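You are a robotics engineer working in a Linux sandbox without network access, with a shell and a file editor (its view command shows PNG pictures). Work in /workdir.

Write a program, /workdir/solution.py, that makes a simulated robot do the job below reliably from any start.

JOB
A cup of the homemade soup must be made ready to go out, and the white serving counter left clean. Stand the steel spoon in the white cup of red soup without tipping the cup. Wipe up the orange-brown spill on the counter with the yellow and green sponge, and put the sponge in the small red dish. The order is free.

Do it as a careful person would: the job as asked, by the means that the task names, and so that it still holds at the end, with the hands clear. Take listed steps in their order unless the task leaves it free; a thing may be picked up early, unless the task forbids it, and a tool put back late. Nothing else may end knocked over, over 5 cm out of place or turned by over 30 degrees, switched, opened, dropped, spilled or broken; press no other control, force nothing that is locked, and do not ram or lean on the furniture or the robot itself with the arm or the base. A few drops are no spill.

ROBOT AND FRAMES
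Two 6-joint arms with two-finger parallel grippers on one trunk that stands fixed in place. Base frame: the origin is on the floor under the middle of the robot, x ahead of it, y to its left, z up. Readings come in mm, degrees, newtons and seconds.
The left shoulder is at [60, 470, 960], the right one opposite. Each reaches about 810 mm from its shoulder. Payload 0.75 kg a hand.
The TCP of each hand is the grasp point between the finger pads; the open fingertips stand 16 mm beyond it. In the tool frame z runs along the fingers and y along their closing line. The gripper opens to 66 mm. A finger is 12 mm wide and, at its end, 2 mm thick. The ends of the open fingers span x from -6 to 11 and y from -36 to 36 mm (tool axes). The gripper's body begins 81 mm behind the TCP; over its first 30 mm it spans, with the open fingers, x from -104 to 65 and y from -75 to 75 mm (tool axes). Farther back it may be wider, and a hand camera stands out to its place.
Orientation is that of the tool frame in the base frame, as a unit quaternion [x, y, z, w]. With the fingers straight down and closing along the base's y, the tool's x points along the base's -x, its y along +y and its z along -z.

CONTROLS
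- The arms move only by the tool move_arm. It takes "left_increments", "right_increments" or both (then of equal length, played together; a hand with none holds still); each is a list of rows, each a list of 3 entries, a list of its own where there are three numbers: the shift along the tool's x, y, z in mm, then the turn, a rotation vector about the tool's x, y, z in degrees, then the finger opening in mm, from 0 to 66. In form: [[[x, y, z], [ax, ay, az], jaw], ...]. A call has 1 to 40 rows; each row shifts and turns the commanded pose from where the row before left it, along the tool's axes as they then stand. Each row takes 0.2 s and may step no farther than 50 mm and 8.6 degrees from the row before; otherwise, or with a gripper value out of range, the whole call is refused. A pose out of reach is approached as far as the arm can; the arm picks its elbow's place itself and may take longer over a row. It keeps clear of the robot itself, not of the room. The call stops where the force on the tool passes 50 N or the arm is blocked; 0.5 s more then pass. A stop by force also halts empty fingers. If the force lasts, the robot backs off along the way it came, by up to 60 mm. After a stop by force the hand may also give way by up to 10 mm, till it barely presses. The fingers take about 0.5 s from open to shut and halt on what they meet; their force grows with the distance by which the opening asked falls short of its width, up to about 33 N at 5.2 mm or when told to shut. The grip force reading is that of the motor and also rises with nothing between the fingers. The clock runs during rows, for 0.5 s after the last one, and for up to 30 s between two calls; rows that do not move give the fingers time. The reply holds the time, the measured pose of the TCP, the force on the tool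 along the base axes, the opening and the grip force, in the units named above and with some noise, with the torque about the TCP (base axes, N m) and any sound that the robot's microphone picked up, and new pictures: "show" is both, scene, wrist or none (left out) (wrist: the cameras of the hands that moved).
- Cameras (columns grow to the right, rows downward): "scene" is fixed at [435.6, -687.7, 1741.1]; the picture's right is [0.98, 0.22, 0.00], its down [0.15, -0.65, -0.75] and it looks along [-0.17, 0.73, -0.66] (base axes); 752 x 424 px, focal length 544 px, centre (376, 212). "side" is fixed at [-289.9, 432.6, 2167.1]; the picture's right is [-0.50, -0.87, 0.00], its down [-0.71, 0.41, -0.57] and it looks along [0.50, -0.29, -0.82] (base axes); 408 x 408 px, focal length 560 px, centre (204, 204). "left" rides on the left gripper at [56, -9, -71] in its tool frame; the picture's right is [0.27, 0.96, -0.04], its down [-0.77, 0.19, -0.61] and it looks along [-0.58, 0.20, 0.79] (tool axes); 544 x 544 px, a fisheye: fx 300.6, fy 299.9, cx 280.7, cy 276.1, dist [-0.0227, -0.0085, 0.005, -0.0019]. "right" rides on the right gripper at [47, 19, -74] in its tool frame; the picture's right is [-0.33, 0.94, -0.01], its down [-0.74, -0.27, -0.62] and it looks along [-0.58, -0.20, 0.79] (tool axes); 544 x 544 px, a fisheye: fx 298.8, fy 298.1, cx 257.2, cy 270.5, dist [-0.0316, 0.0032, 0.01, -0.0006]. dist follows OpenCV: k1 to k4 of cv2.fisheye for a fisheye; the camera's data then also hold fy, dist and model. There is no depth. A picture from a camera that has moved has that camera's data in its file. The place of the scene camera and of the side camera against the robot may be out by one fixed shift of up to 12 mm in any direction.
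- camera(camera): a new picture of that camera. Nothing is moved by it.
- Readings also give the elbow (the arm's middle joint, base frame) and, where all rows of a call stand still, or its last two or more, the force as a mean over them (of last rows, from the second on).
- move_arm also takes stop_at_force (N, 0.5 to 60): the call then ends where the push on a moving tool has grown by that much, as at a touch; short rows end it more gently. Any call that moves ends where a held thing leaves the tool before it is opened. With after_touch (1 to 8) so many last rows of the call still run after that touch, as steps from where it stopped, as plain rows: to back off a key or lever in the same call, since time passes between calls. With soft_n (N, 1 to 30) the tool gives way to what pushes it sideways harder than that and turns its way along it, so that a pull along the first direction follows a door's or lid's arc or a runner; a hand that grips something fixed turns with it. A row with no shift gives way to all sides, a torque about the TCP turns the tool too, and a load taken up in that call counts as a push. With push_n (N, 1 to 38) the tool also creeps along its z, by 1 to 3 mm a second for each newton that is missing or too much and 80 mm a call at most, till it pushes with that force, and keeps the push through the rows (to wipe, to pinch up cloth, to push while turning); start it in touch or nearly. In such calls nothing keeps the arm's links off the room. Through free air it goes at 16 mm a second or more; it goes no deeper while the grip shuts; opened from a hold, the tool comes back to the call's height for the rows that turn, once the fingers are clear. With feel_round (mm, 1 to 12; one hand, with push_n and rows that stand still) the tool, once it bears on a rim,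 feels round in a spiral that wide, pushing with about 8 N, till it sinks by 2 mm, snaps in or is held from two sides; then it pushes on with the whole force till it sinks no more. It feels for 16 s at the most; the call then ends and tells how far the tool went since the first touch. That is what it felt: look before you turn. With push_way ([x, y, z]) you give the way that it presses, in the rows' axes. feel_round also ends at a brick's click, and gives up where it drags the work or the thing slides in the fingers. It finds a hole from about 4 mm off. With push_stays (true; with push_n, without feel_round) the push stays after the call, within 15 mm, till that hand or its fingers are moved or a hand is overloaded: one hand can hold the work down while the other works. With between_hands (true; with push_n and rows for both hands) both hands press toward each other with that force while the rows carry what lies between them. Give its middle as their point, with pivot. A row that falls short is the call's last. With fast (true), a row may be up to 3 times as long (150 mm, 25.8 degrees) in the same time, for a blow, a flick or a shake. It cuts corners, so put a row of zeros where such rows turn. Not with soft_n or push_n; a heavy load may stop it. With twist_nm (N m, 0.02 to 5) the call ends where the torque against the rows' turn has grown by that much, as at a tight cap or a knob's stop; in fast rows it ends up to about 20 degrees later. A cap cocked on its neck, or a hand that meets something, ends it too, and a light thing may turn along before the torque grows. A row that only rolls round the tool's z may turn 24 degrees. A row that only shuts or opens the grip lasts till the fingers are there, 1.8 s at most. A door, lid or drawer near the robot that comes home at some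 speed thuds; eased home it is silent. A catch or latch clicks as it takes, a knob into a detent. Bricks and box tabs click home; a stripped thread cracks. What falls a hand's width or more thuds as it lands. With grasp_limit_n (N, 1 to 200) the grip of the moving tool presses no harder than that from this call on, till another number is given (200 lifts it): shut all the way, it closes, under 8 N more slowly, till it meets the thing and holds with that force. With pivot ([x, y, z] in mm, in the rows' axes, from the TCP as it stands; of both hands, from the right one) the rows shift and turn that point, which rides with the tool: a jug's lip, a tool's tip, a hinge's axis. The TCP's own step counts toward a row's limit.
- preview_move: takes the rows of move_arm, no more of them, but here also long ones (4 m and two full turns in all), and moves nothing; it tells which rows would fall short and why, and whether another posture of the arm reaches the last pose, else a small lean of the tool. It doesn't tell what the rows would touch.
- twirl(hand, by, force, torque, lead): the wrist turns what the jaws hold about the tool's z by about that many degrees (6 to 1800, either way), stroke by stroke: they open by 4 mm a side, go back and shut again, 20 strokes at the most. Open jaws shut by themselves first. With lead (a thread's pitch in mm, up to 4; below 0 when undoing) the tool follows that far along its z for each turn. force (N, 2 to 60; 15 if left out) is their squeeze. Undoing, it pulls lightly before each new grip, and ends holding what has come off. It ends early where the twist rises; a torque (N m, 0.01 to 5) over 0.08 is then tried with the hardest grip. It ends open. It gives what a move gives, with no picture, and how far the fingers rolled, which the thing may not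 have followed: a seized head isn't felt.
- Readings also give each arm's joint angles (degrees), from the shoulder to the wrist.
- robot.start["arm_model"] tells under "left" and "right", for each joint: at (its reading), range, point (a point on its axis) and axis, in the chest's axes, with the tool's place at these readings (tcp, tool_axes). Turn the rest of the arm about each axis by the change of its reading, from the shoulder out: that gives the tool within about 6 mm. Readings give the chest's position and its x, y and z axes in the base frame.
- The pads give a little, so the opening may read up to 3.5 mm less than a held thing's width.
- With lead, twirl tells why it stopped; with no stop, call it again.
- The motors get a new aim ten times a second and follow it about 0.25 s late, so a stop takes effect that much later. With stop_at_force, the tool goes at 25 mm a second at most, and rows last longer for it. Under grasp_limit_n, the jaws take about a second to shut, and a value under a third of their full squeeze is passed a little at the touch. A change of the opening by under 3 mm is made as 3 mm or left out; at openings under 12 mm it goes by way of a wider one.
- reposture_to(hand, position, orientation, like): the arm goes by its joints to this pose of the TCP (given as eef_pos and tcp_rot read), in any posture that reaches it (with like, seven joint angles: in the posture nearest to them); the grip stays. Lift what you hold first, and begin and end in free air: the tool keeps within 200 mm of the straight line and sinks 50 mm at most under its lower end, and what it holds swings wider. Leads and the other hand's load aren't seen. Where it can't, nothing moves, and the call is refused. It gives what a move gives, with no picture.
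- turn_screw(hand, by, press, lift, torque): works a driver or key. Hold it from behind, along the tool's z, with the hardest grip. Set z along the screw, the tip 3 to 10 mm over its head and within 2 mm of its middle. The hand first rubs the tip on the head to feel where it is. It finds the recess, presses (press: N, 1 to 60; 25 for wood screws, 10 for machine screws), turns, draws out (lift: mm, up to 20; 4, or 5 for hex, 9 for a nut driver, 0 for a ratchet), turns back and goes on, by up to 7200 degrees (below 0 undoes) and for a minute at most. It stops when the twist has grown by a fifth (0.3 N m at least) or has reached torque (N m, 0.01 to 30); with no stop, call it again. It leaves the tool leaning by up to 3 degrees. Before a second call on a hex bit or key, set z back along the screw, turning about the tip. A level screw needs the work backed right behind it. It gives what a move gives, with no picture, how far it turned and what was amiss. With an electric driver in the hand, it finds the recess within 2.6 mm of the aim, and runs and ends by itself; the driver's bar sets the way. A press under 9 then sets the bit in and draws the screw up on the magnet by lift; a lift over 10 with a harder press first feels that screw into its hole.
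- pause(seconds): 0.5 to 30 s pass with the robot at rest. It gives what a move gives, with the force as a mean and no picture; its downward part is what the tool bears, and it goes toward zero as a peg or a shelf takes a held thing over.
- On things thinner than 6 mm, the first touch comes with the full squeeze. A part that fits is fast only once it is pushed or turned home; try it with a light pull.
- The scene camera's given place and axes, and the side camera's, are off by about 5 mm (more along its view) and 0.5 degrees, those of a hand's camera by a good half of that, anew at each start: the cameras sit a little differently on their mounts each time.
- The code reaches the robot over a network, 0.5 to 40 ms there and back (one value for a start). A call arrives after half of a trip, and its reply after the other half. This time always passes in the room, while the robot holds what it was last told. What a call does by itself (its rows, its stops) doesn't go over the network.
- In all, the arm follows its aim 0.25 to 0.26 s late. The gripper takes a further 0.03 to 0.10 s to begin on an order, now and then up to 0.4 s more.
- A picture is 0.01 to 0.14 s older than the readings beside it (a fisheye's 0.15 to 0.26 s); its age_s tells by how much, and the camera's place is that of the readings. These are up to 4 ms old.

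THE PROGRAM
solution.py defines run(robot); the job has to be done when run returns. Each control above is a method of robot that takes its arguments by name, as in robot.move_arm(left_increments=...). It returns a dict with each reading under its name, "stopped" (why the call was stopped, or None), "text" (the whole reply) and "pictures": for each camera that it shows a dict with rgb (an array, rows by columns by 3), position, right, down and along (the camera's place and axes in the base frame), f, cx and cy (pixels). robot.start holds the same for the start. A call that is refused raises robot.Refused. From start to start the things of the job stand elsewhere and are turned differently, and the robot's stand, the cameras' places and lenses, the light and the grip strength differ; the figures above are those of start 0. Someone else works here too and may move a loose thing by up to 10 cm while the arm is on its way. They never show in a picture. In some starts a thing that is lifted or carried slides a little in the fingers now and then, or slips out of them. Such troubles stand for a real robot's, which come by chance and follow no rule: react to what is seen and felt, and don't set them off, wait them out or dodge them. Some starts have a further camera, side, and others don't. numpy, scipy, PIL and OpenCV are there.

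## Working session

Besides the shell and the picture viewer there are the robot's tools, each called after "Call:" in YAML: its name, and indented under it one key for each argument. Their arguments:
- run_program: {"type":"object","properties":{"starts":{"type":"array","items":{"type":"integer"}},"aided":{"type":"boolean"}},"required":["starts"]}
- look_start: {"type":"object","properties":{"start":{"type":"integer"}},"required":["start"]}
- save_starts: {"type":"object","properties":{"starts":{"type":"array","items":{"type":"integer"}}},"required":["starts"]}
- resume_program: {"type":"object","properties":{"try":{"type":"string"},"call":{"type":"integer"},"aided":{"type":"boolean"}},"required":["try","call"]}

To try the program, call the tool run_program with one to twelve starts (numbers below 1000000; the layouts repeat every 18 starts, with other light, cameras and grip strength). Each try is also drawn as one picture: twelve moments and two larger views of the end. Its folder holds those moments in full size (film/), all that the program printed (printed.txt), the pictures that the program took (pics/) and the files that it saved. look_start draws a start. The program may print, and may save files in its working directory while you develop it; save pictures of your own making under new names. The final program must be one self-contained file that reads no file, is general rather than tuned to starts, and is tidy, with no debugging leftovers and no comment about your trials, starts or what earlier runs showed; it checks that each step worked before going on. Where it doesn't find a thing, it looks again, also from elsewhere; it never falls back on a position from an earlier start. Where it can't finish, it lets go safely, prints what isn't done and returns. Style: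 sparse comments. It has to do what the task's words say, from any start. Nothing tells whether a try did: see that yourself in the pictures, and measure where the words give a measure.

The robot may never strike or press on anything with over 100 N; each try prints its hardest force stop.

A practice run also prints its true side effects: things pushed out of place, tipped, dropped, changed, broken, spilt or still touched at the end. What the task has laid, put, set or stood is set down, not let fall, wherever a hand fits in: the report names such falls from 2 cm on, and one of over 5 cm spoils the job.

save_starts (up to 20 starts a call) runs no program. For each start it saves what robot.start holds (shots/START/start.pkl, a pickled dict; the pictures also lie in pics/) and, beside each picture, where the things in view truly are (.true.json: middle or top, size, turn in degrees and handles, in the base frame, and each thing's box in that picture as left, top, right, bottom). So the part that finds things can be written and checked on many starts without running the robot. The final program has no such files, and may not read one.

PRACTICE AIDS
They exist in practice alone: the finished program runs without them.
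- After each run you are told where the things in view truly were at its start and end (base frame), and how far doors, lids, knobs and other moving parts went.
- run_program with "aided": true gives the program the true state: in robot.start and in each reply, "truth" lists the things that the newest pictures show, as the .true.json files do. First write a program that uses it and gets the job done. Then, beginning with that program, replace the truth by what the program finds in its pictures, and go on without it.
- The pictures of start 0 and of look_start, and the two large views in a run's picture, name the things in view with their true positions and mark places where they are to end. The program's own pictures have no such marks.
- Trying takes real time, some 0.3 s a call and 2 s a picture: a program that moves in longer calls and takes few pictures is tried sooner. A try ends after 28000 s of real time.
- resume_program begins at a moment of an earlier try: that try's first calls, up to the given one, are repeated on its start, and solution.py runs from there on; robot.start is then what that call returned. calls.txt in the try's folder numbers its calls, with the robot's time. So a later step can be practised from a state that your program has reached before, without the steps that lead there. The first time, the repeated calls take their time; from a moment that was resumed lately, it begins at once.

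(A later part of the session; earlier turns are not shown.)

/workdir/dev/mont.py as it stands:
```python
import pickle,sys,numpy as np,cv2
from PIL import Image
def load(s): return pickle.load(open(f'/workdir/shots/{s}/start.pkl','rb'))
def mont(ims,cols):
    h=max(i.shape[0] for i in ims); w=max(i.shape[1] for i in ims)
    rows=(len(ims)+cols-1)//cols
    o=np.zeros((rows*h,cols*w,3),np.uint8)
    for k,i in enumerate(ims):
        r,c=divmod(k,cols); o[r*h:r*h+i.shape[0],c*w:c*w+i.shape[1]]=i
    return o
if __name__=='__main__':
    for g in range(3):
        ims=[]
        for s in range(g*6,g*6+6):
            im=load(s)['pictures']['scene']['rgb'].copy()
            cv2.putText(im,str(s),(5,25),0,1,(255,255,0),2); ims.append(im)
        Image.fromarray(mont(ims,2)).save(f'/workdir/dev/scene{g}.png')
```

View /workdir/dev/scene0.png

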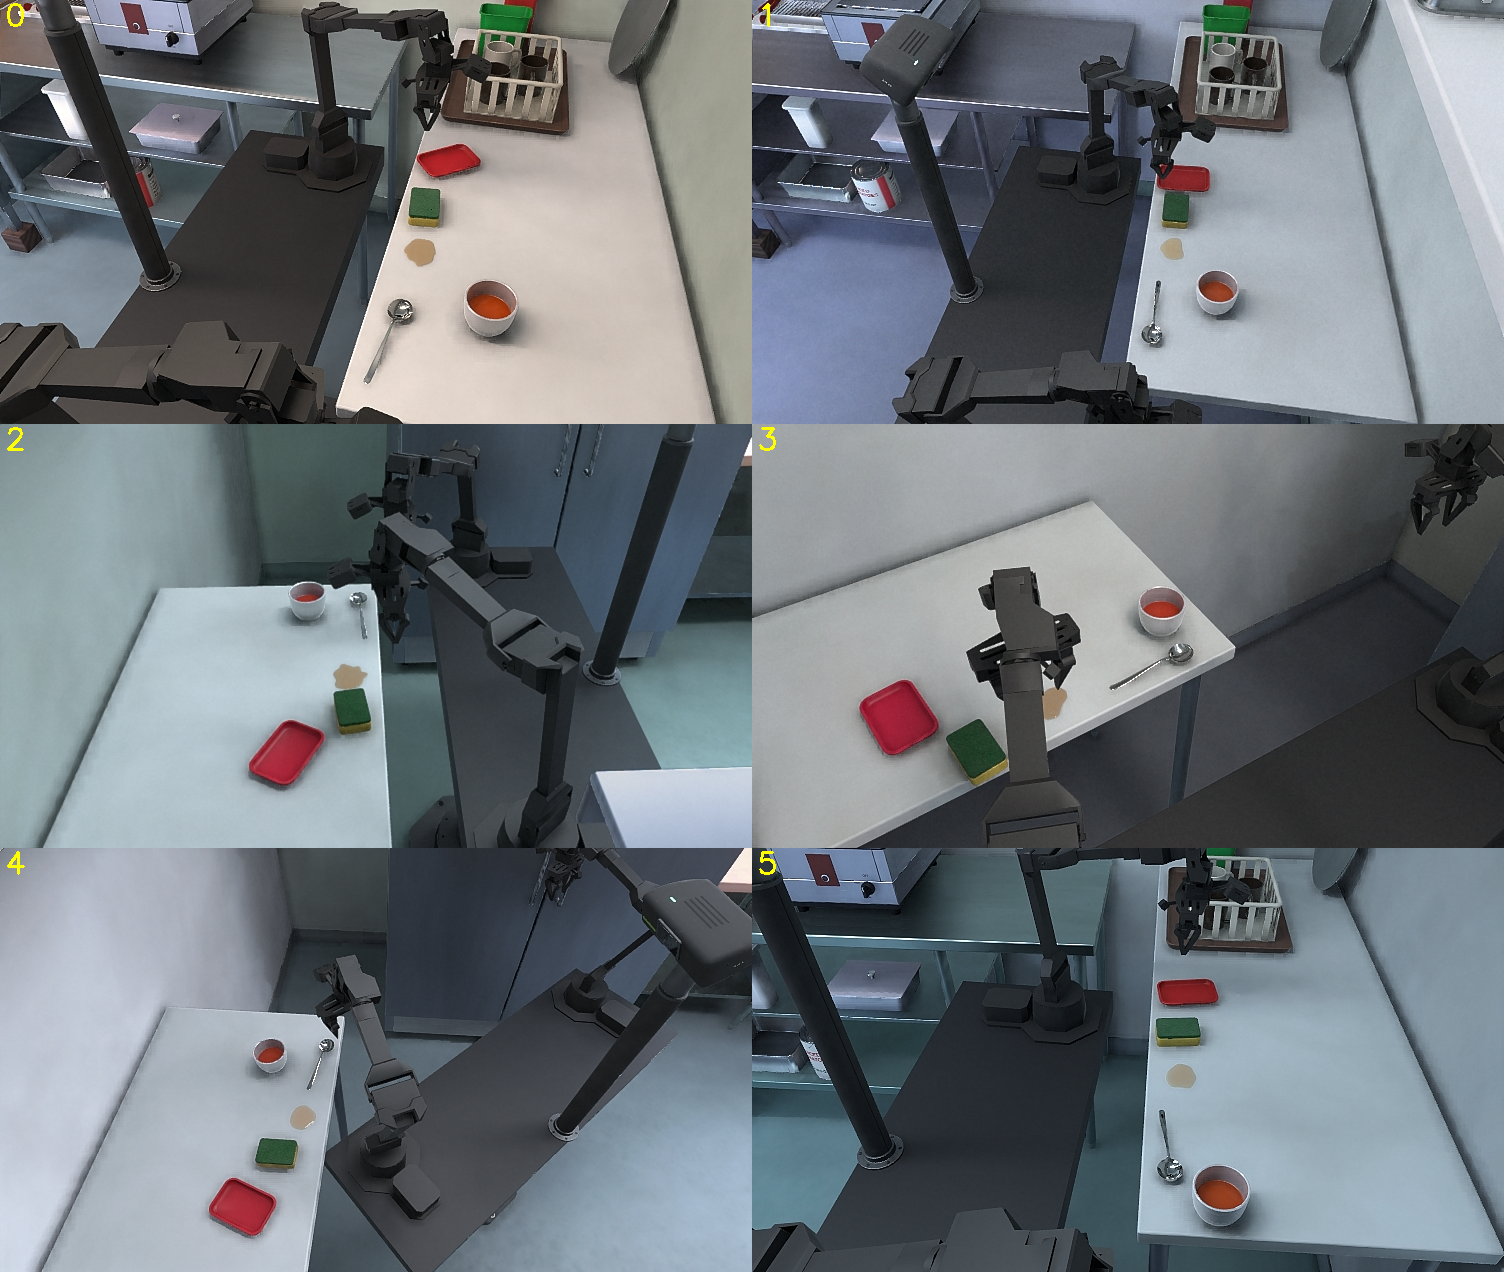

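View /workdir/dev/scene1.png

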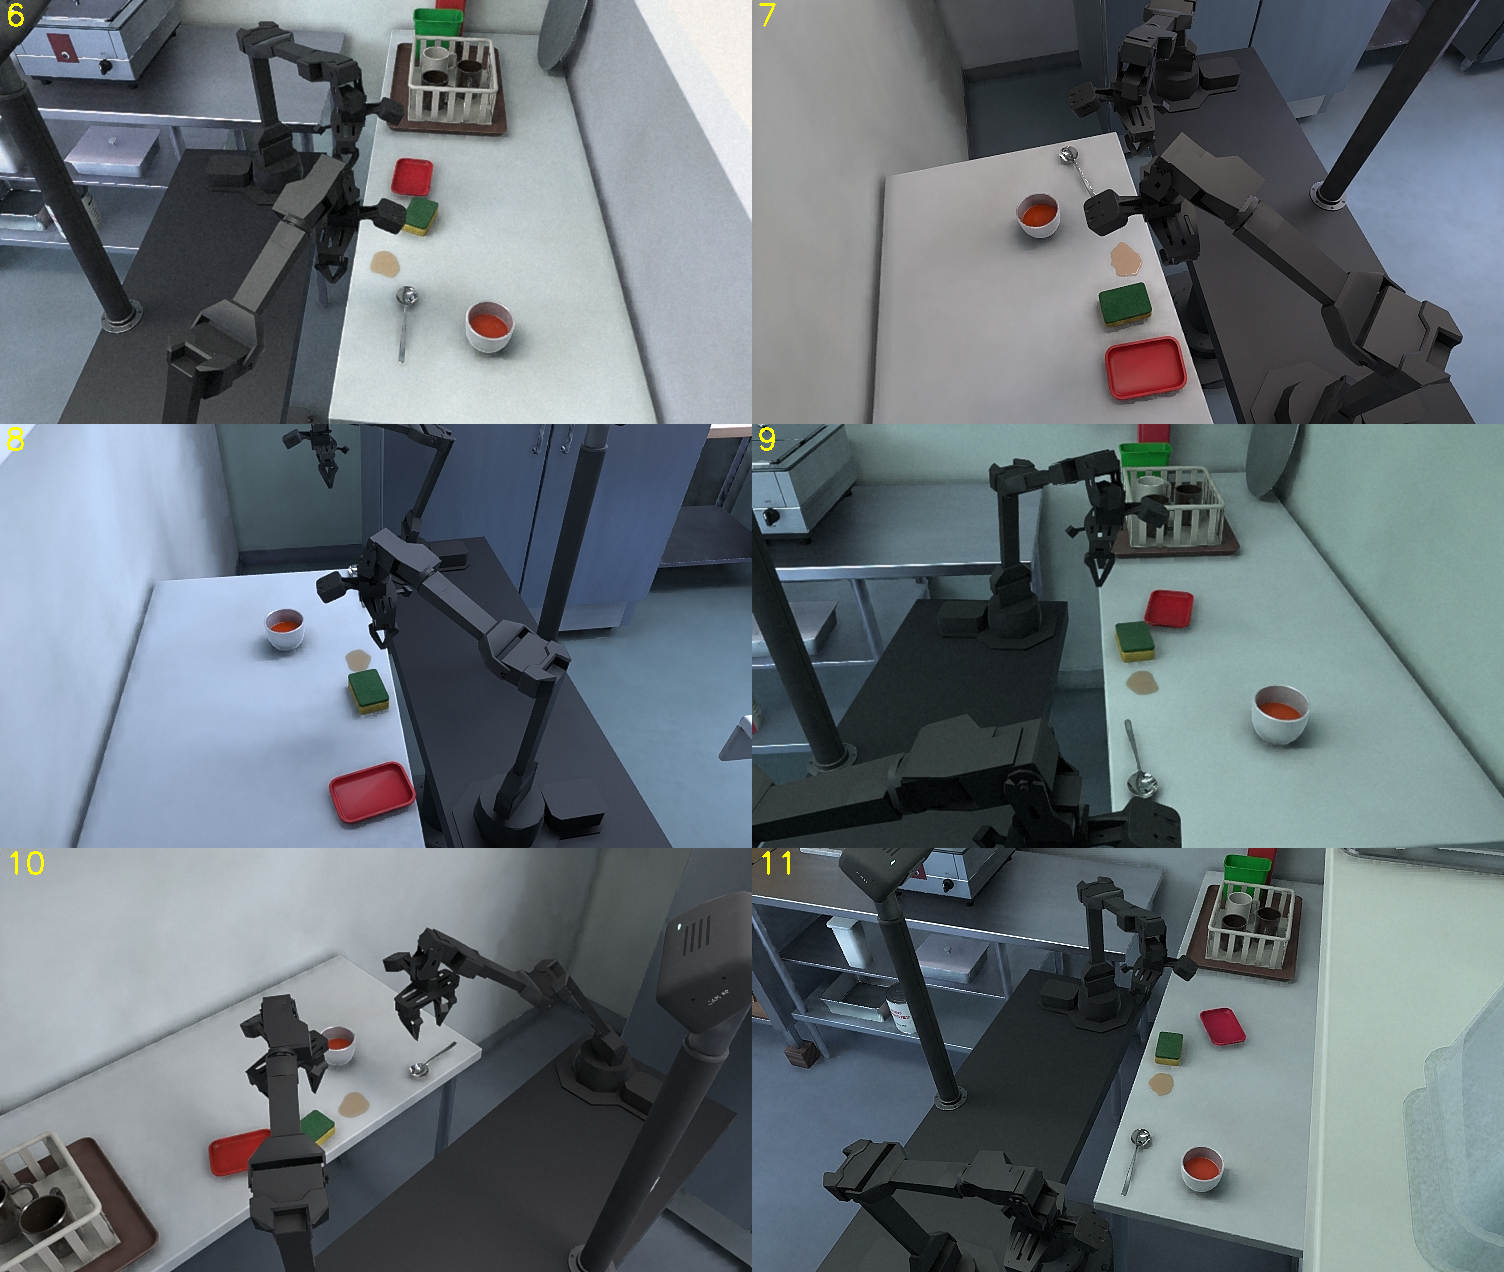

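View /workdir/dev/scene2.png

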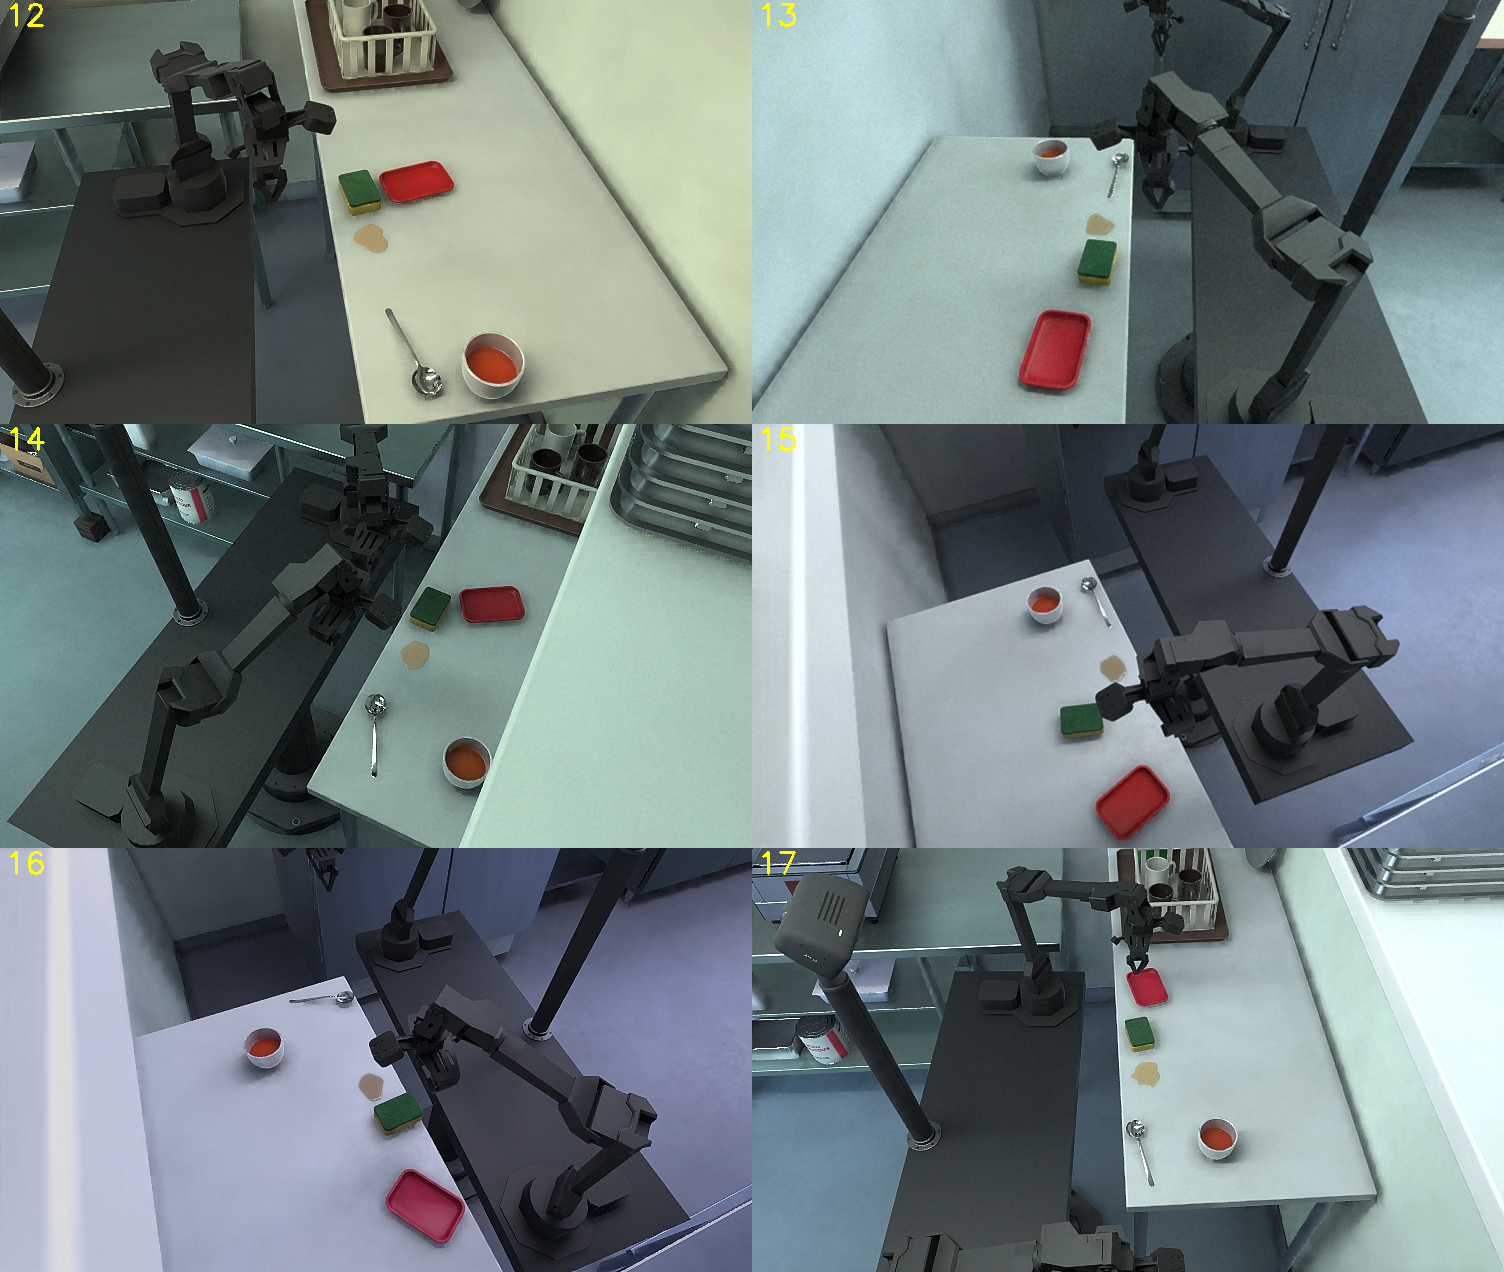

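```bash
cd /workdir; python3 -c "
import json,pickle
for s in range(18):
    d=pickle.load(open(f'shots/{s}/start.pkl','rb'))
    print(s, list(d['pictures']), d['left_eef_pos'], d['right_eef_pos'], d['pictures']['scene']['position'], d['pictures']['scene']['f'],d['chest position'])
    seen=set()
    for c in ['scene','side','left','right']:
      try: T=json.load(open(f'shots/{s}/pics/000_{c}.true.json'))['things']
      except: continue
      for t in T:
        k=(t['name'],'top' in t)
        if k in seen or 'top' in t: continue
        seen.add(k)
        print('   ',{a:b for a,b in t.items() if a not in ('box',)})
"
```

```text
0 ['scene', 'right', 'left', 'side'] [335.6, 306.5, 1142.8] [300.2, -470.2, 1157.8] [ 435.6 -687.7 1741.1] 543.6 [0.0, -0.2, 959.9]
    {'name': 'soup spoon', 'centre': [335.0, -139.0, 959.0], 'size': [177.0, 45.0, 18.0], 'yaw': 79.0, 'tilt': 0, 'foot_top_z': [950.0, 969.0], 'handles': [[331.0, -164.0, 959.0]]}
    {'name': 'sponge', 'centre': [348.0, 212.0, 966.0], 'corners': [[382.0, 170.0, 953.0], [373.0, 259.0, 953.0], [313.0, 253.0, 953.0], [322.0, 164.0, 967.0]], 'top_z': 982.0}
    {'name': 'red sponge dish', 'centre': [378.0, 403.0, 957.0], 'size': [98.0, 143.0, 14.0], 'yaw': -54.0, 'tilt': 0, 'foot_top_z': [950.0, 964.0]}
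    {'name': 'soup cup', 'centre': [502.0, -61.0, 984.0], 'size': [92.0, 90.0, 68.0], 'yaw': 32.0, 'tilt': 0, 'foot_top_z': [950.0, 1019.0]}
1 ['scene', 'right', 'left', 'side'] [285.4, 211.2, 1172.1] [300.8, -469.7, 1157.6] [ 363.6 -849.5 2096.6] 582.5 [-0.1, 0.0, 960.0]
    {'name': 'soup spoon', 'centre': [305.0, -89.0, 988.0], 'size': [182.0, 46.0, 19.0], 'yaw': -89.0, 'tilt': 0, 'foot_top_z': [979.0, 998.0], 'handles': [[304.0, -64.0, 988.0]]}
    {'name': 'sponge', 'centre': [320.0, 225.0, 996.0], 'corners': [[352.0, 180.0, 982.0], [349.0, 272.0, 982.0], [287.0, 270.0, 982.0], [290.0, 178.0, 996.0]], 'top_z': 1012.0}
    {'name': 'red sponge dish', 'centre': [328.0, 361.0, 986.0], 'size': [101.0, 147.0, 14.0], 'yaw': 94.0, 'tilt': 0, 'foot_top_z': [979.0, 993.0]}
    {'name': 'soup cup', 'centre': [438.0, -44.0, 1014.0], 'size': [94.0, 92.0, 70.0], 'yaw': -125.0, 'tilt': 0, 'foot_top_z': [979.0, 1049.0]}
2 ['scene', 'right', 'left', 'side'] [306.4, 177.8, 1126.7] [277.3, -86.3, 1125.5] [ 341.5 1032.3 1783.7] 582.5 [-0.0, -0.1, 959.9]
    {'name': 'soup spoon', 'centre': [372.0, -99.0, 944.0], 'size': [173.0, 44.0, 18.0], 'yaw': -84.0, 'tilt': 0, 'foot_top_z': [935.0, 953.0], 'handles': [[369.0, -75.0, 944.0]]}
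    {'name': 'sponge', 'centre': [386.0, 228.0, 951.0], 'corners': [[423.0, 190.0, 938.0], [407.0, 276.0, 938.0], [350.0, 266.0, 938.0], [365.0, 180.0, 963.0]], 'top_z': 966.0}
    {'name': 'soup cup', 'centre': [500.0, -113.0, 968.0], 'size': [90.0, 87.0, 67.0], 'yaw': -84.0, 'tilt': 0, 'foot_top_z': [935.0, 1002.0]}
    {'name': 'red sponge dish', 'centre': [504.0, 324.0, 942.0], 'size': [95.0, 139.0, 14.0], 'yaw': -27.0, 'tilt': 0, 'foot_top_z': [935.0, 949.0]}
3 ['scene', 'right', 'left', 'side'] [298.5, 379.4, 1174.8] [299.9, -470.6, 1157.4] [-220.3  506.8 1844.2] 580.0 [0.1, -0.0, 960.1]
    {'name': 'soup spoon', 'centre': [374.0, 129.0, 991.0], 'size': [182.0, 46.0, 19.0], 'yaw': -90.0, 'tilt': 0, 'foot_top_z': [981.0, 1000.0], 'handles': [[374.0, 154.0, 990.0]]}
    {'name': 'sponge', 'centre': [358.0, 482.0, 998.0], 'corners': [[408.0, 457.0, 1011.0], [400.0, 518.0, 984.0], [308.0, 507.0, 1011.0], [316.0, 446.0, 1011.0]], 'top_z': 1014.0}
    {'name': 'red sponge dish', 'centre': [501.0, 578.0, 988.0], 'size': [101.0, 147.0, 14.0], 'yaw': -81.0, 'tilt': 0, 'foot_top_z': [981.0, 996.0]}
    {'name': 'soup cup', 'centre': [464.0, 52.0, 1016.0], 'size': [95.0, 92.0, 70.0], 'yaw': -90.0, 'tilt': 0, 'foot_top_z': [981.0, 1052.0]}
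    {'name': 'far fridge door', 'centre': [-51.0, -704.0, 1153.0], 'handles': [[-307.0, -644.0, 1187.0]], 'moves': 'turns', 'axis': [0.0, 0.0, -1.0], 'pivot': [255.0, -673.0, 4.0], 'now': 0.0, 'shut_open': [0.0, 110.0]}
4 ['scene', 'right', 'left', 'side'] [287.1, 397.8, 1145.5] [300.1, -470.3, 1157.4] [-295.3  781.  1973.9] 427.3 [-0.1, 0.1, 960.0]
    {'name': 'soup spoon', 'centre': [361.0, 464.0, 961.0], 'size': [177.0, 45.0, 18.0], 'yaw': -56.0, 'tilt': 0, 'foot_top_z': [952.0, 970.0], 'handles': [[347.0, 485.0, 961.0]]}
    {'name': 'sponge', 'centre': [197.0, 706.0, 968.0], 'corners': [[250.0, 718.0, 955.0], [206.0, 759.0, 955.0], [144.0, 694.0, 981.0], [188.0, 653.0, 955.0]], 'top_z': 984.0}
    {'name': 'soup cup', 'centre': [448.0, 565.0, 986.0], 'size': [92.0, 90.0, 68.0], 'yaw': -79.0, 'tilt': 0, 'foot_top_z': [952.0, 1020.0]}
    {'name': 'far fridge door', 'centre': [642.0, -428.0, 1119.0], 'handles': [[424.0, -562.0, 1152.0]], 'moves': 'turns', 'axis': [0.0, 0.0, -1.0], 'pivot': [832.0, -197.0, 2.0], 'now': 0.0, 'shut_open': [0.0, 110.0]}
    {'name': 'near fridge door', 'centre': [229.0, -862.0, 1119.0], 'handles': [[352.0, -637.0, 1152.0]], 'moves': 'turns', 'axis': [0.0, 0.0, 1.0], 'pivot': [8.0, -1063.0, 2.0], 'now': 0.0, 'shut_open': [0.0, 110.0]}
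5 ['scene', 'right', 'left', 'side'] [363.8, 405.0, 1120.1] [300.5, -470.5, 1157.3] [ 367.9 -680.3 1740.1] 582.5 [0.1, 0.1, 960.1]
    {'name': 'soup spoon', 'centre': [357.0, 7.0, 936.0], 'size': [174.0, 44.0, 18.0], 'yaw': -80.0, 'tilt': 0, 'foot_top_z': [927.0, 945.0], 'handles': [[353.0, 31.0, 936.0]]}
    {'name': 'sponge', 'centre': [360.0, 316.0, 943.0], 'corners': [[409.0, 294.0, 955.0], [399.0, 352.0, 930.0], [312.0, 339.0, 930.0], [322.0, 281.0, 930.0]], 'top_z': 958.0}
    {'name': 'red sponge dish', 'centre': [375.0, 478.0, 934.0], 'size': [96.0, 140.0, 14.0], 'yaw': 101.0, 'tilt': 0, 'foot_top_z': [927.0, 941.0]}
    {'name': 'soup cup', 'centre': [450.0, -120.0, 961.0], 'size': [90.0, 88.0, 67.0], 'yaw': -102.0, 'tilt': 0, 'foot_top_z': [927.0, 994.0]}
    {'name': 'mug', 'centre': [447.0, 806.0, 983.0], 'size': [115.0, 77.0, 93.0], 'yaw': -27.0, 'tilt': 0, 'foot_top_z': [937.0, 1030.0], 'handles': [[492.0, 783.0, 990.0]]}
6 ['scene', 'right', 'left', 'side'] [280.8, 216.3, 1122.0] [281.8, -68.8, 1121.4] [ 388.3 -734.9 1869.9] 582.5 [-0.1, 0.0, 960.3]
    {'name': 'soup spoon', 'centre': [407.0, -62.0, 939.0], 'size': [173.0, 44.0, 18.0], 'yaw': 86.0, 'tilt': 0, 'foot_top_z': [930.0, 948.0], 'handles': [[405.0, -86.0, 939.0]]}
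    {'name': 'sponge', 'centre': [437.0, 232.0, 946.0], 'corners': [[480.0, 262.0, 958.0], [426.0, 283.0, 933.0], [394.0, 202.0, 933.0], [449.0, 180.0, 947.0]], 'top_z': 961.0}
    {'name': 'red sponge dish', 'centre': [421.0, 379.0, 937.0], 'size': [95.0, 139.0, 14.0], 'yaw': 173.0, 'tilt': 0, 'foot_top_z': [930.0, 944.0]}
    {'name': 'soup cup', 'centre': [563.0, -89.0, 963.0], 'size': [90.0, 87.0, 67.0], 'yaw': -131.0, 'tilt': 0, 'foot_top_z': [930.0, 997.0]}
7 ['scene', 'right', 'left', 'side'] [289.7, 204.9, 1155.2] [284.3, -60.5, 1109.4] [ 404.7  516.8 1736.2] 441.8 [0.0, 0.2, 959.9]
    {'name': 'soup spoon', 'centre': [392.0, -134.0, 928.0], 'size': [173.0, 44.0, 18.0], 'yaw': -74.0, 'tilt': 0, 'foot_top_z': [919.0, 937.0], 'handles': [[385.0, -111.0, 928.0]]}
    {'name': 'sponge', 'centre': [357.0, 208.0, 935.0], 'corners': [[402.0, 181.0, 922.0], [399.0, 239.0, 922.0], [312.0, 236.0, 947.0], [314.0, 177.0, 922.0]], 'top_z': 950.0}
    {'name': 'soup cup', 'centre': [495.0, -12.0, 952.0], 'size': [90.0, 88.0, 67.0], 'yaw': -89.0, 'tilt': 0, 'foot_top_z': [919.0, 986.0]}
    {'name': 'red sponge dish', 'centre': [345.0, 329.0, 926.0], 'size': [96.0, 140.0, 14.0], 'yaw': -92.0, 'tilt': 0, 'foot_top_z': [919.0, 933.0]}
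8 ['scene', 'right', 'left', 'side'] [279.1, 219.7, 1159.5] [300.4, -470.4, 1157.9] [ 436.1 1066.4 1880. ] 582.5 [-0.2, -0.2, 959.9]
    {'name': 'soup spoon', 'centre': [255.0, -198.0, 975.0], 'size': [182.0, 46.0, 19.0], 'yaw': -91.0, 'tilt': 0, 'foot_top_z': [965.0, 984.0], 'handles': [[255.0, -172.0, 975.0]]}
    {'name': 'sponge', 'centre': [297.0, 200.0, 982.0], 'corners': [[333.0, 159.0, 969.0], [321.0, 250.0, 969.0], [260.0, 241.0, 983.0], [272.0, 150.0, 995.0]], 'top_z': 998.0}
    {'name': 'red sponge dish', 'centre': [330.0, 446.0, 973.0], 'size': [100.0, 147.0, 14.0], 'yaw': -80.0, 'tilt': 0, 'foot_top_z': [965.0, 980.0]}
    {'name': 'soup cup', 'centre': [460.0, -6.0, 1000.0], 'size': [94.0, 92.0, 70.0], 'yaw': -99.0, 'tilt': 0, 'foot_top_z': [965.0, 1036.0]}
9 ['scene', 'right', 'left', 'side'] [305.3, 180.0, 1161.6] [299.9, -470.4, 1157.2] [ 377.4 -757.8 1666.1] 582.5 [0.1, -0.0, 960.1]
    {'name': 'soup spoon', 'centre': [374.0, -103.0, 978.0], 'size': [182.0, 46.0, 19.0], 'yaw': -80.0, 'tilt': 0, 'foot_top_z': [969.0, 988.0], 'handles': [[370.0, -78.0, 978.0]]}
    {'name': 'sponge', 'centre': [367.0, 204.0, 985.0], 'corners': [[406.0, 165.0, 972.0], [388.0, 255.0, 972.0], [328.0, 243.0, 972.0], [346.0, 153.0, 999.0]], 'top_z': 1001.0}
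    {'name': 'red sponge dish', 'centre': [443.0, 344.0, 976.0], 'size': [101.0, 147.0, 14.0], 'yaw': 171.0, 'tilt': 0, 'foot_top_z': [969.0, 983.0]}
    {'name': 'soup cup', 'centre': [612.0, -38.0, 1004.0], 'size': [94.0, 92.0, 70.0], 'yaw': -176.0, 'tilt': 0, 'foot_top_z': [969.0, 1039.0]}
10 ['scene', 'right', 'left', 'side'] [314.6, 276.2, 1121.5] [287.5, -42.0, 1119.4] [-318.9  672.8 1889.3] 582.5 [0.1, 0.1, 959.9]
    {'name': 'soup spoon', 'centre': [329.0, -134.0, 938.0], 'size': [172.0, 44.0, 18.0], 'yaw': 95.0, 'tilt': 0, 'foot_top_z': [929.0, 947.0], 'handles': [[331.0, -158.0, 938.0]]}
    {'name': 'sponge', 'centre': [350.0, 233.0, 945.0], 'corners': [[383.0, 192.0, 932.0], [376.0, 279.0, 932.0], [318.0, 274.0, 932.0], [325.0, 187.0, 946.0]], 'top_z': 960.0}
    {'name': 'red sponge dish', 'centre': [409.0, 362.0, 936.0], 'size': [95.0, 139.0, 14.0], 'yaw': 153.0, 'tilt': 0, 'foot_top_z': [929.0, 943.0]}
    {'name': 'soup cup', 'centre': [496.0, 32.0, 962.0], 'size': [89.0, 87.0, 66.0], 'yaw': -73.0, 'tilt': 0, 'foot_top_z': [929.0, 996.0]}
11 ['scene', 'right', 'left', 'side'] [279.3, 217.4, 1139.9] [300.3, -470.4, 1157.9] [ 567.8 -845.2 2055.6] 582.5 [0.2, 0.0, 959.9]
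    {'name': 'soup spoon', 'centre': [354.0, -124.0, 956.0], 'size': [177.0, 45.0, 18.0], 'yaw': 92.0, 'tilt': 0, 'foot_top_z': [947.0, 965.0], 'handles': [[355.0, -149.0, 956.0]]}
    {'name': 'sponge', 'centre': [341.0, 242.0, 963.0], 'corners': [[376.0, 202.0, 964.0], [365.0, 290.0, 950.0], [305.0, 283.0, 964.0], [317.0, 194.0, 976.0]], 'top_z': 978.0}
    {'name': 'red sponge dish', 'centre': [459.0, 378.0, 954.0], 'size': [98.0, 143.0, 14.0], 'yaw': 31.0, 'tilt': 0, 'foot_top_z': [947.0, 961.0]}
    {'name': 'soup cup', 'centre': [507.0, -123.0, 981.0], 'size': [92.0, 90.0, 68.0], 'yaw': 17.0, 'tilt': 0, 'foot_top_z': [947.0, 1015.0]}
12 ['scene', 'right', 'left', 'side'] [262.6, 124.6, 1166.1] [300.5, -470.5, 1157.7] [ 313.  -623.8 1814.1] 582.5 [-0.0, -0.1, 959.9]
    {'name': 'soup spoon', 'centre': [455.0, -117.0, 984.0], 'size': [182.0, 46.0, 19.0], 'yaw': -77.0, 'tilt': 0, 'foot_top_z': [974.0, 993.0], 'handles': [[449.0, -92.0, 983.0]]}
    {'name': 'sponge', 'centre': [425.0, 260.0, 991.0], 'corners': [[463.0, 219.0, 977.0], [448.0, 310.0, 977.0], [387.0, 300.0, 992.0], [402.0, 209.0, 1004.0]], 'top_z': 1007.0}
    {'name': 'red sponge dish', 'centre': [551.0, 281.0, 981.0], 'size': [101.0, 147.0, 14.0], 'yaw': 101.0, 'tilt': 0, 'foot_top_z': [974.0, 989.0]}
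    {'name': 'soup cup', 'centre': [569.0, -188.0, 1009.0], 'size': [95.0, 92.0, 70.0], 'yaw': -128.0, 'tilt': 0, 'foot_top_z': [974.0, 1045.0]}
13 ['scene', 'right', 'left', 'side'] [283.3, 212.9, 1155.1] [299.9, -470.6, 1157.3] [ 275.1  811.6 1632.3] 425.8 [0.1, -0.2, 960.0]
    {'name': 'soup spoon', 'centre': [392.0, -75.0, 972.0], 'size': [180.0, 46.0, 19.0], 'yaw': -95.0, 'tilt': 0, 'foot_top_z': [962.0, 981.0], 'handles': [[394.0, -50.0, 972.0]]}
    {'name': 'sponge', 'centre': [393.0, 236.0, 979.0], 'corners': [[426.0, 280.0, 966.0], [365.0, 283.0, 980.0], [360.0, 192.0, 992.0], [421.0, 189.0, 966.0]], 'top_z': 995.0}
    {'name': 'red sponge dish', 'centre': [436.0, 431.0, 970.0], 'size': [100.0, 145.0, 14.0], 'yaw': 177.0, 'tilt': 0, 'foot_top_z': [962.0, 977.0]}
    {'name': 'soup cup', 'centre': [562.0, -87.0, 997.0], 'size': [93.0, 91.0, 69.0], 'yaw': -85.0, 'tilt': 0, 'foot_top_z': [962.0, 1032.0]}
14 ['scene', 'right', 'left', 'side'] [262.6, 125.7, 1134.2] [282.4, -68.9, 1134.3] [ 606.5 -606.3 2035.6] 582.5 [0.0, -0.1, 960.0]
    {'name': 'soup spoon', 'centre': [388.0, -157.0, 952.0], 'size': [177.0, 45.0, 18.0], 'yaw': 114.0, 'tilt': 0, 'foot_top_z': [943.0, 961.0], 'handles': [[398.0, -179.0, 952.0]]}
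    {'name': 'sponge', 'centre': [373.0, 177.0, 959.0], 'corners': [[406.0, 220.0, 946.0], [346.0, 224.0, 946.0], [340.0, 134.0, 960.0], [400.0, 131.0, 946.0]], 'top_z': 975.0}
    {'name': 'red sponge dish', 'centre': [496.0, 254.0, 950.0], 'size': [98.0, 143.0, 14.0], 'yaw': -60.0, 'tilt': 0, 'foot_top_z': [943.0, 957.0]}
    {'name': 'soup cup', 'centre': [577.0, -154.0, 977.0], 'size': [92.0, 90.0, 68.0], 'yaw': 145.0, 'tilt': 0, 'foot_top_z': [943.0, 1011.0]}
15 ['scene', 'right', 'left', 'side'] [367.4, 432.1, 1115.5] [300.6, -470.6, 1157.6] [ 529.4  694.2 1822.5] 417.3 [0.2, -0.0, 960.1]
    {'name': 'soup spoon', 'centre': [381.0, 18.0, 932.0], 'size': [174.0, 44.0, 18.0], 'yaw': -85.0, 'tilt': 0, 'foot_top_z': [923.0, 941.0], 'handles': [[379.0, 43.0, 932.0]]}
    {'name': 'sponge', 'centre': [510.0, 331.0, 939.0], 'corners': [[559.0, 351.0, 940.0], [473.0, 369.0, 952.0], [461.0, 311.0, 926.0], [547.0, 293.0, 926.0]], 'top_z': 955.0}
    {'name': 'red sponge dish', 'centre': [459.0, 528.0, 930.0], 'size': [96.0, 140.0, 14.0], 'yaw': -69.0, 'tilt': 0, 'foot_top_z': [923.0, 937.0]}
    {'name': 'far fridge door', 'centre': [11.0, -785.0, 1088.0], 'handles': [[-236.0, -738.0, 1120.0]], 'moves': 'turns', 'axis': [0.0, 0.0, -1.0], 'pivot': [302.0, -743.0, -9.0], 'now': 0.0, 'shut_open': [0.0, 110.0]}
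    {'name': 'mug', 'centre': [462.0, 836.0, 980.0], 'size': [115.0, 77.0, 93.0], 'yaw': -26.0, 'tilt': 0, 'foot_top_z': [933.0, 1026.0], 'handles': [[508.0, 814.0, 986.0]]}
16 ['scene', 'right', 'left', 'side'] [283.8, 212.6, 1158.4] [300.4, -470.5, 1157.8] [ 532.7  584.8 1839.4] 425.5 [-0.0, -0.1, 960.0]
    {'name': 'soup spoon', 'centre': [398.0, -213.0, 975.0], 'size': [181.0, 46.0, 19.0], 'yaw': 162.0, 'tilt': 0, 'foot_top_z': [965.0, 984.0], 'handles': [[422.0, -221.0, 975.0]]}
    {'name': 'sponge', 'centre': [330.0, 189.0, 982.0], 'corners': [[379.0, 164.0, 969.0], [372.0, 224.0, 969.0], [281.0, 214.0, 983.0], [288.0, 153.0, 969.0]], 'top_z': 998.0}
    {'name': 'red sponge dish', 'centre': [352.0, 396.0, 973.0], 'size': [100.0, 146.0, 14.0], 'yaw': -144.0, 'tilt': 0, 'foot_top_z': [965.0, 980.0]}
    {'name': 'soup cup', 'centre': [577.0, -71.0, 1000.0], 'size': [94.0, 92.0, 70.0], 'yaw': 35.0, 'tilt': 0, 'foot_top_z': [965.0, 1035.0]}
17 ['scene', 'right', 'left', 'side'] [343.8, 349.1, 1125.9] [300.2, -470.4, 1157.9] [ 332.2 -738.1 2156.6] 582.5 [0.0, 0.1, 960.1]
    {'name': 'soup spoon', 'centre': [357.0, -101.0, 943.0], 'size': [173.0, 44.0, 18.0], 'yaw': 105.0, 'tilt': 0, 'foot_top_z': [934.0, 952.0], 'handles': [[364.0, -125.0, 943.0]]}
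    {'name': 'sponge', 'centre': [352.0, 250.0, 950.0], 'corners': [[390.0, 215.0, 937.0], [369.0, 299.0, 937.0], [313.0, 285.0, 937.0], [334.0, 201.0, 950.0]], 'top_z': 965.0}
    {'name': 'red sponge dish', 'centre': [373.0, 430.0, 941.0], 'size': [95.0, 139.0, 14.0], 'yaw': 17.0, 'tilt': 0, 'foot_top_z': [934.0, 948.0]}
    {'name': 'mug', 'centre': [434.0, 742.0, 990.0], 'size': [114.0, 76.0, 93.0], 'yaw': -27.0, 'tilt': 0, 'foot_top_z': [944.0, 1036.0], 'handles': [[479.0, 719.0, 996.0]]}
```

```bash
cd /workdir; cat > dev/geo.py <<'E'
import numpy as np, json, pickle, cv2
from mont import load, mont
def truth(s):
    o={}
    for c in ['scene','side','left','right']:
        try: T=json.load(open(f'/workdir/shots/{s}/pics/000_{c}.true.json'))['things']
        except: continue
        for t in T:
            if 'top' not in t: o[t['name']]=t
    return o
def proj(c,P):
    P=np.atleast_2d(P).astype(float)
    R=np.array([c['right'],c['down'],c['along']])
    q=(P-np.array(c['position']))@R.T
    if 'dist' in c:
        r=np.hypot(q[:,0],q[:,1]); th=np.arctan2(r,q[:,2]); k=c['dist']
        td=th*(1+k[0]*th**2+k[1]*th**4+k[2]*th**6+k[3]*th**8)
        return np.c_[c['cx']+c['f']*td*q[:,0]/r, c['cy']+c['fy']*td*q[:,1]/r]
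    return np.c_[c['cx']+c['f']*q[:,0]/q[:,2], c['cy']+c['f']*q[:,1]/q[:,2]]
def rect(t,z):
    a=np.radians(t['yaw']); u=np.array([np.cos(a),np.sin(a)]); v=np.array([-u[1],u[0]])
    return np.array([[*(np.array(t['centre'][:2])+i*u*t['size'][0]/2+j*v*t['size'][1]/2),z] for i,j in [(1,1),(1,-1),(-1,-1),(-1,1)]])
def poly(im,c,P,col):
    P=np.array(P,float); Q=np.concatenate([np.linspace(P[i],P[(i+1)%len(P)],8) for i in range(len(P))])
    cv2.polylines(im,[np.round(proj(c,Q)*16).astype(np.int32)],True,col,1,cv2.LINE_AA,4)
def draw(c,T):
    im=c['rgb'].copy()
    if 'sponge' in T:
        t=T['sponge']; poly(im,c,[[p[0],p[1],t['top_z']] for p in t['corners']],(255,0,255))
    for n in ['red sponge dish','soup spoon']:
        if n in T: poly(im,c,rect(T[n],T[n]['foot_top_z'][1]),(0,255,255))
    if 'soup cup' in T:
        t=T['soup cup']; a=np.linspace(0,6.28,20)
        poly(im,c,np.c_[t['centre'][0]+t['size'][1]/2*np.cos(a),t['centre'][1]+t['size'][1]/2*np.sin(a),a*0+t['foot_top_z'][1]],(0,255,0))
    return im
E
cd dev; python3 -c "
from geo import *
from PIL import Image
ims=[]
for s in [0,1,2,3,4,5,7,9,15]:
    d=load(s); im=draw(d['pictures']['left'],truth(s)); cv2.putText(im,str(s),(5,25),0,1,(255,255,0),2); ims.append(im)
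Image.fromarray(mont(ims,3)).resize((1300,1300)).save('a.png')
"
```

```text
(no output)
```

View /workdir/dev/a.png

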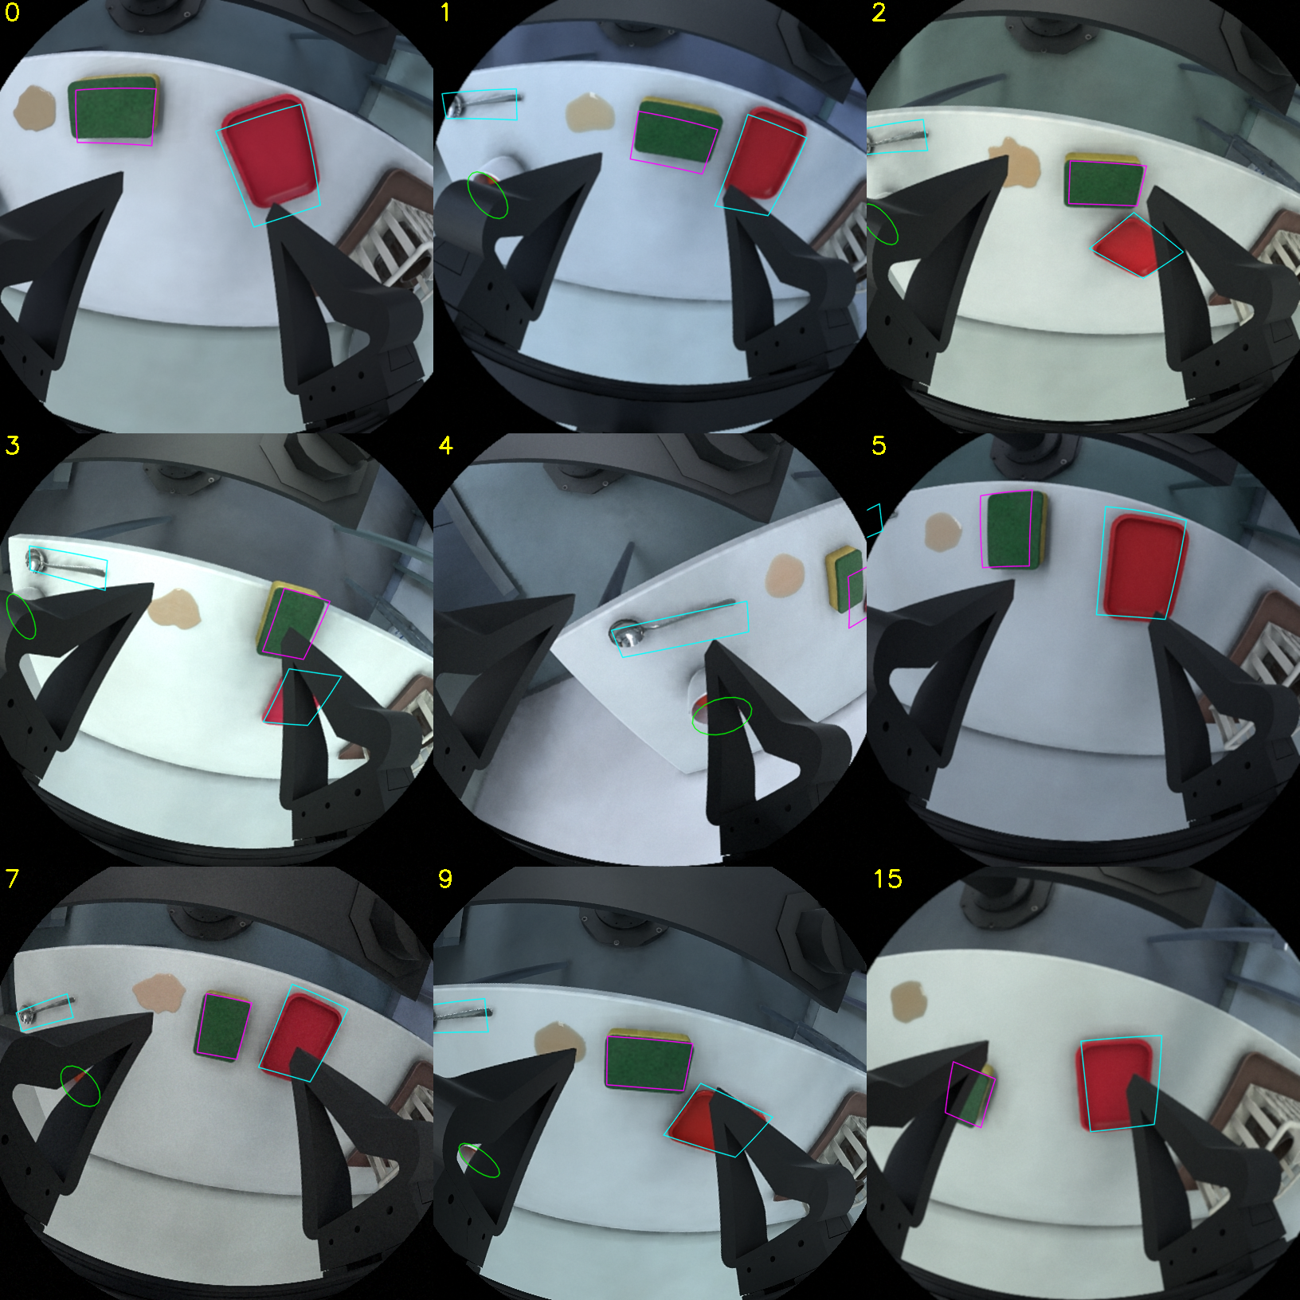

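```bash
cd /workdir; cat > dev/xlib.py <<'E'
import numpy as np, pickle, cv2
from scipy.spatial.transform import Rotation as Rot
np.set_printoptions(precision=1,suppress=True,linewidth=160)
def rv(v): return Rot.from_rotvec(v,degrees=True).as_matrix()
def logr(R): return Rot.from_matrix(R).as_rotvec(degrees=True)
DOWN=np.diag([-1.,1,-1])
def down(yaw): return rv([0,0,yaw])@DOWN
LOG=[]
def keep(tag,r):
    LOG.append((tag,r)); pickle.dump(LOG,open('log.pkl','wb'))
class Arm:
    def __init__(s,robot,name):
        s.robot,s.name=robot,name; s.read(robot.start); s.pc,s.Rc=s.p.copy(),s.R.copy(); s.jaw=s.opening
    def read(s,r):
        n=s.name; s.r=r
        s.p=np.array(r[n+'_eef_pos']); s.R=Rot.from_quat(r[n+'_tcp_rot']).as_matrix()
        s.F=np.array(r[n+'_wrist_force']); s.opening=r[n+'_opening']; s.q=np.array(r[n+'_joint angles'])
    def rows(s,p,R,jaw,step=30,turn=7,hold=0):
        w=logr(s.Rc.T@R); d=p-s.pc
        n=max(1,int(np.ceil(max(np.linalg.norm(d)/step,np.linalg.norm(w)/turn))))
        out=[]
        for i in range(n):
            out.append([(s.Rc.T@d/n).tolist(),(w/n).tolist(),float(jaw)]); s.Rc=s.Rc@rv(w/n)
        s.pc=p.copy()
        return out+[[[0,0,0],[0,0,0],float(jaw)]]*hold
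    def go(s,p=None,R=None,jaw=None,step=30,turn=7,hold=0,tag='',**kw):
        p=s.pc if p is None else np.array(p,float); R=s.Rc if R is None else R
        if jaw is not None: s.jaw=jaw
        rows=s.rows(p,R,s.jaw,step,turn,hold)
        show=kw.pop('show','none')
        while rows:
            part,rows=rows[:40],rows[40:]
            r=s.robot.move_arm(**{s.name+'_increments':part},show='none' if rows else show,**kw); s.read(r)
            if r['stopped']: break
        print(f"{tag:8s} t={r['clock']:.1f} p={s.p} e={s.p-s.pc} er={logr(s.R@s.Rc.T)} F={s.F} o={s.opening} gf={r[s.name+'_finger_force']}",r['stopped'] or '')
        r['cmd']=(s.pc.copy(),s.Rc.copy()); keep(tag,r)
        return r
def things(r): return {t['name']:t for t in r['truth'] if 'top' not in t}
E
cat > dev/e1.py <<'E'
def run(robot):
    T=things(robot.start); print(robot.start['truth'])
    keep('start',robot.start)
    a=Arm(robot,'left'); z=T['soup cup']['foot_top_z'][0]
    for i in range(3): a.go(tag='zero')
    print(a.r['text'])
    c=np.array(T['sponge']['centre']); c[2]=z
    a.go(c+[0,0,200],down(0),tag='v',show='wrist')
    print(a.r['text']); print(a.r.keys())
    a.go(jaw=33,hold=3,tag='v',show='wrist')
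    a.go(jaw=0,hold=3,tag='v',show='wrist')
    for d,y in [([-60,0,200],0),([-60,80,200],0),([-60,80,120],0),([0,0,120],0),([0,0,120],-45),([0,0,120],-90),([0,0,120],45),([0,0,120],90)]:
        a.go(c+d,down(y),jaw=66,tag='v',show='wrist')
    a.go(c+[130,0,100],down(0),jaw=0,tag='over')
    a.go(c+[130,0,50],tag='over')
    for i in range(8): a.go(a.pc+[0,1,0],tag='y+1')
    for i in range(12): a.go(a.pc+[0,-1,0],tag='y-1')
    for i in range(8): a.go(a.pc+[1,0,0],tag='x+1')
    for i in range(12): a.go(a.pc+[-1,0,0],tag='x-1')
    for i in range(18): a.go(a.pc+[0,0,-3],tag='z-3')
    a.go(tag='touch',show='both')
    for i in range(12): a.go(a.pc+[0,0,3],tag='z+3')
    a.go(a.pc+[0,0,30],tag='up')
    a.go(a.pc+[0,0,-70],step=5,stop_at_force=6,tag='guard')
    print(a.r['text'])
    a.go(tag='zero');a.go(tag='zero')
    a.go(a.pc+[0,0,50],tag='up')
    r=robot.camera(camera='left'); print(r.keys(), r['text'])
E
cat dev/xlib.py dev/e1.py > solution.py
```

```text
(no output)
```

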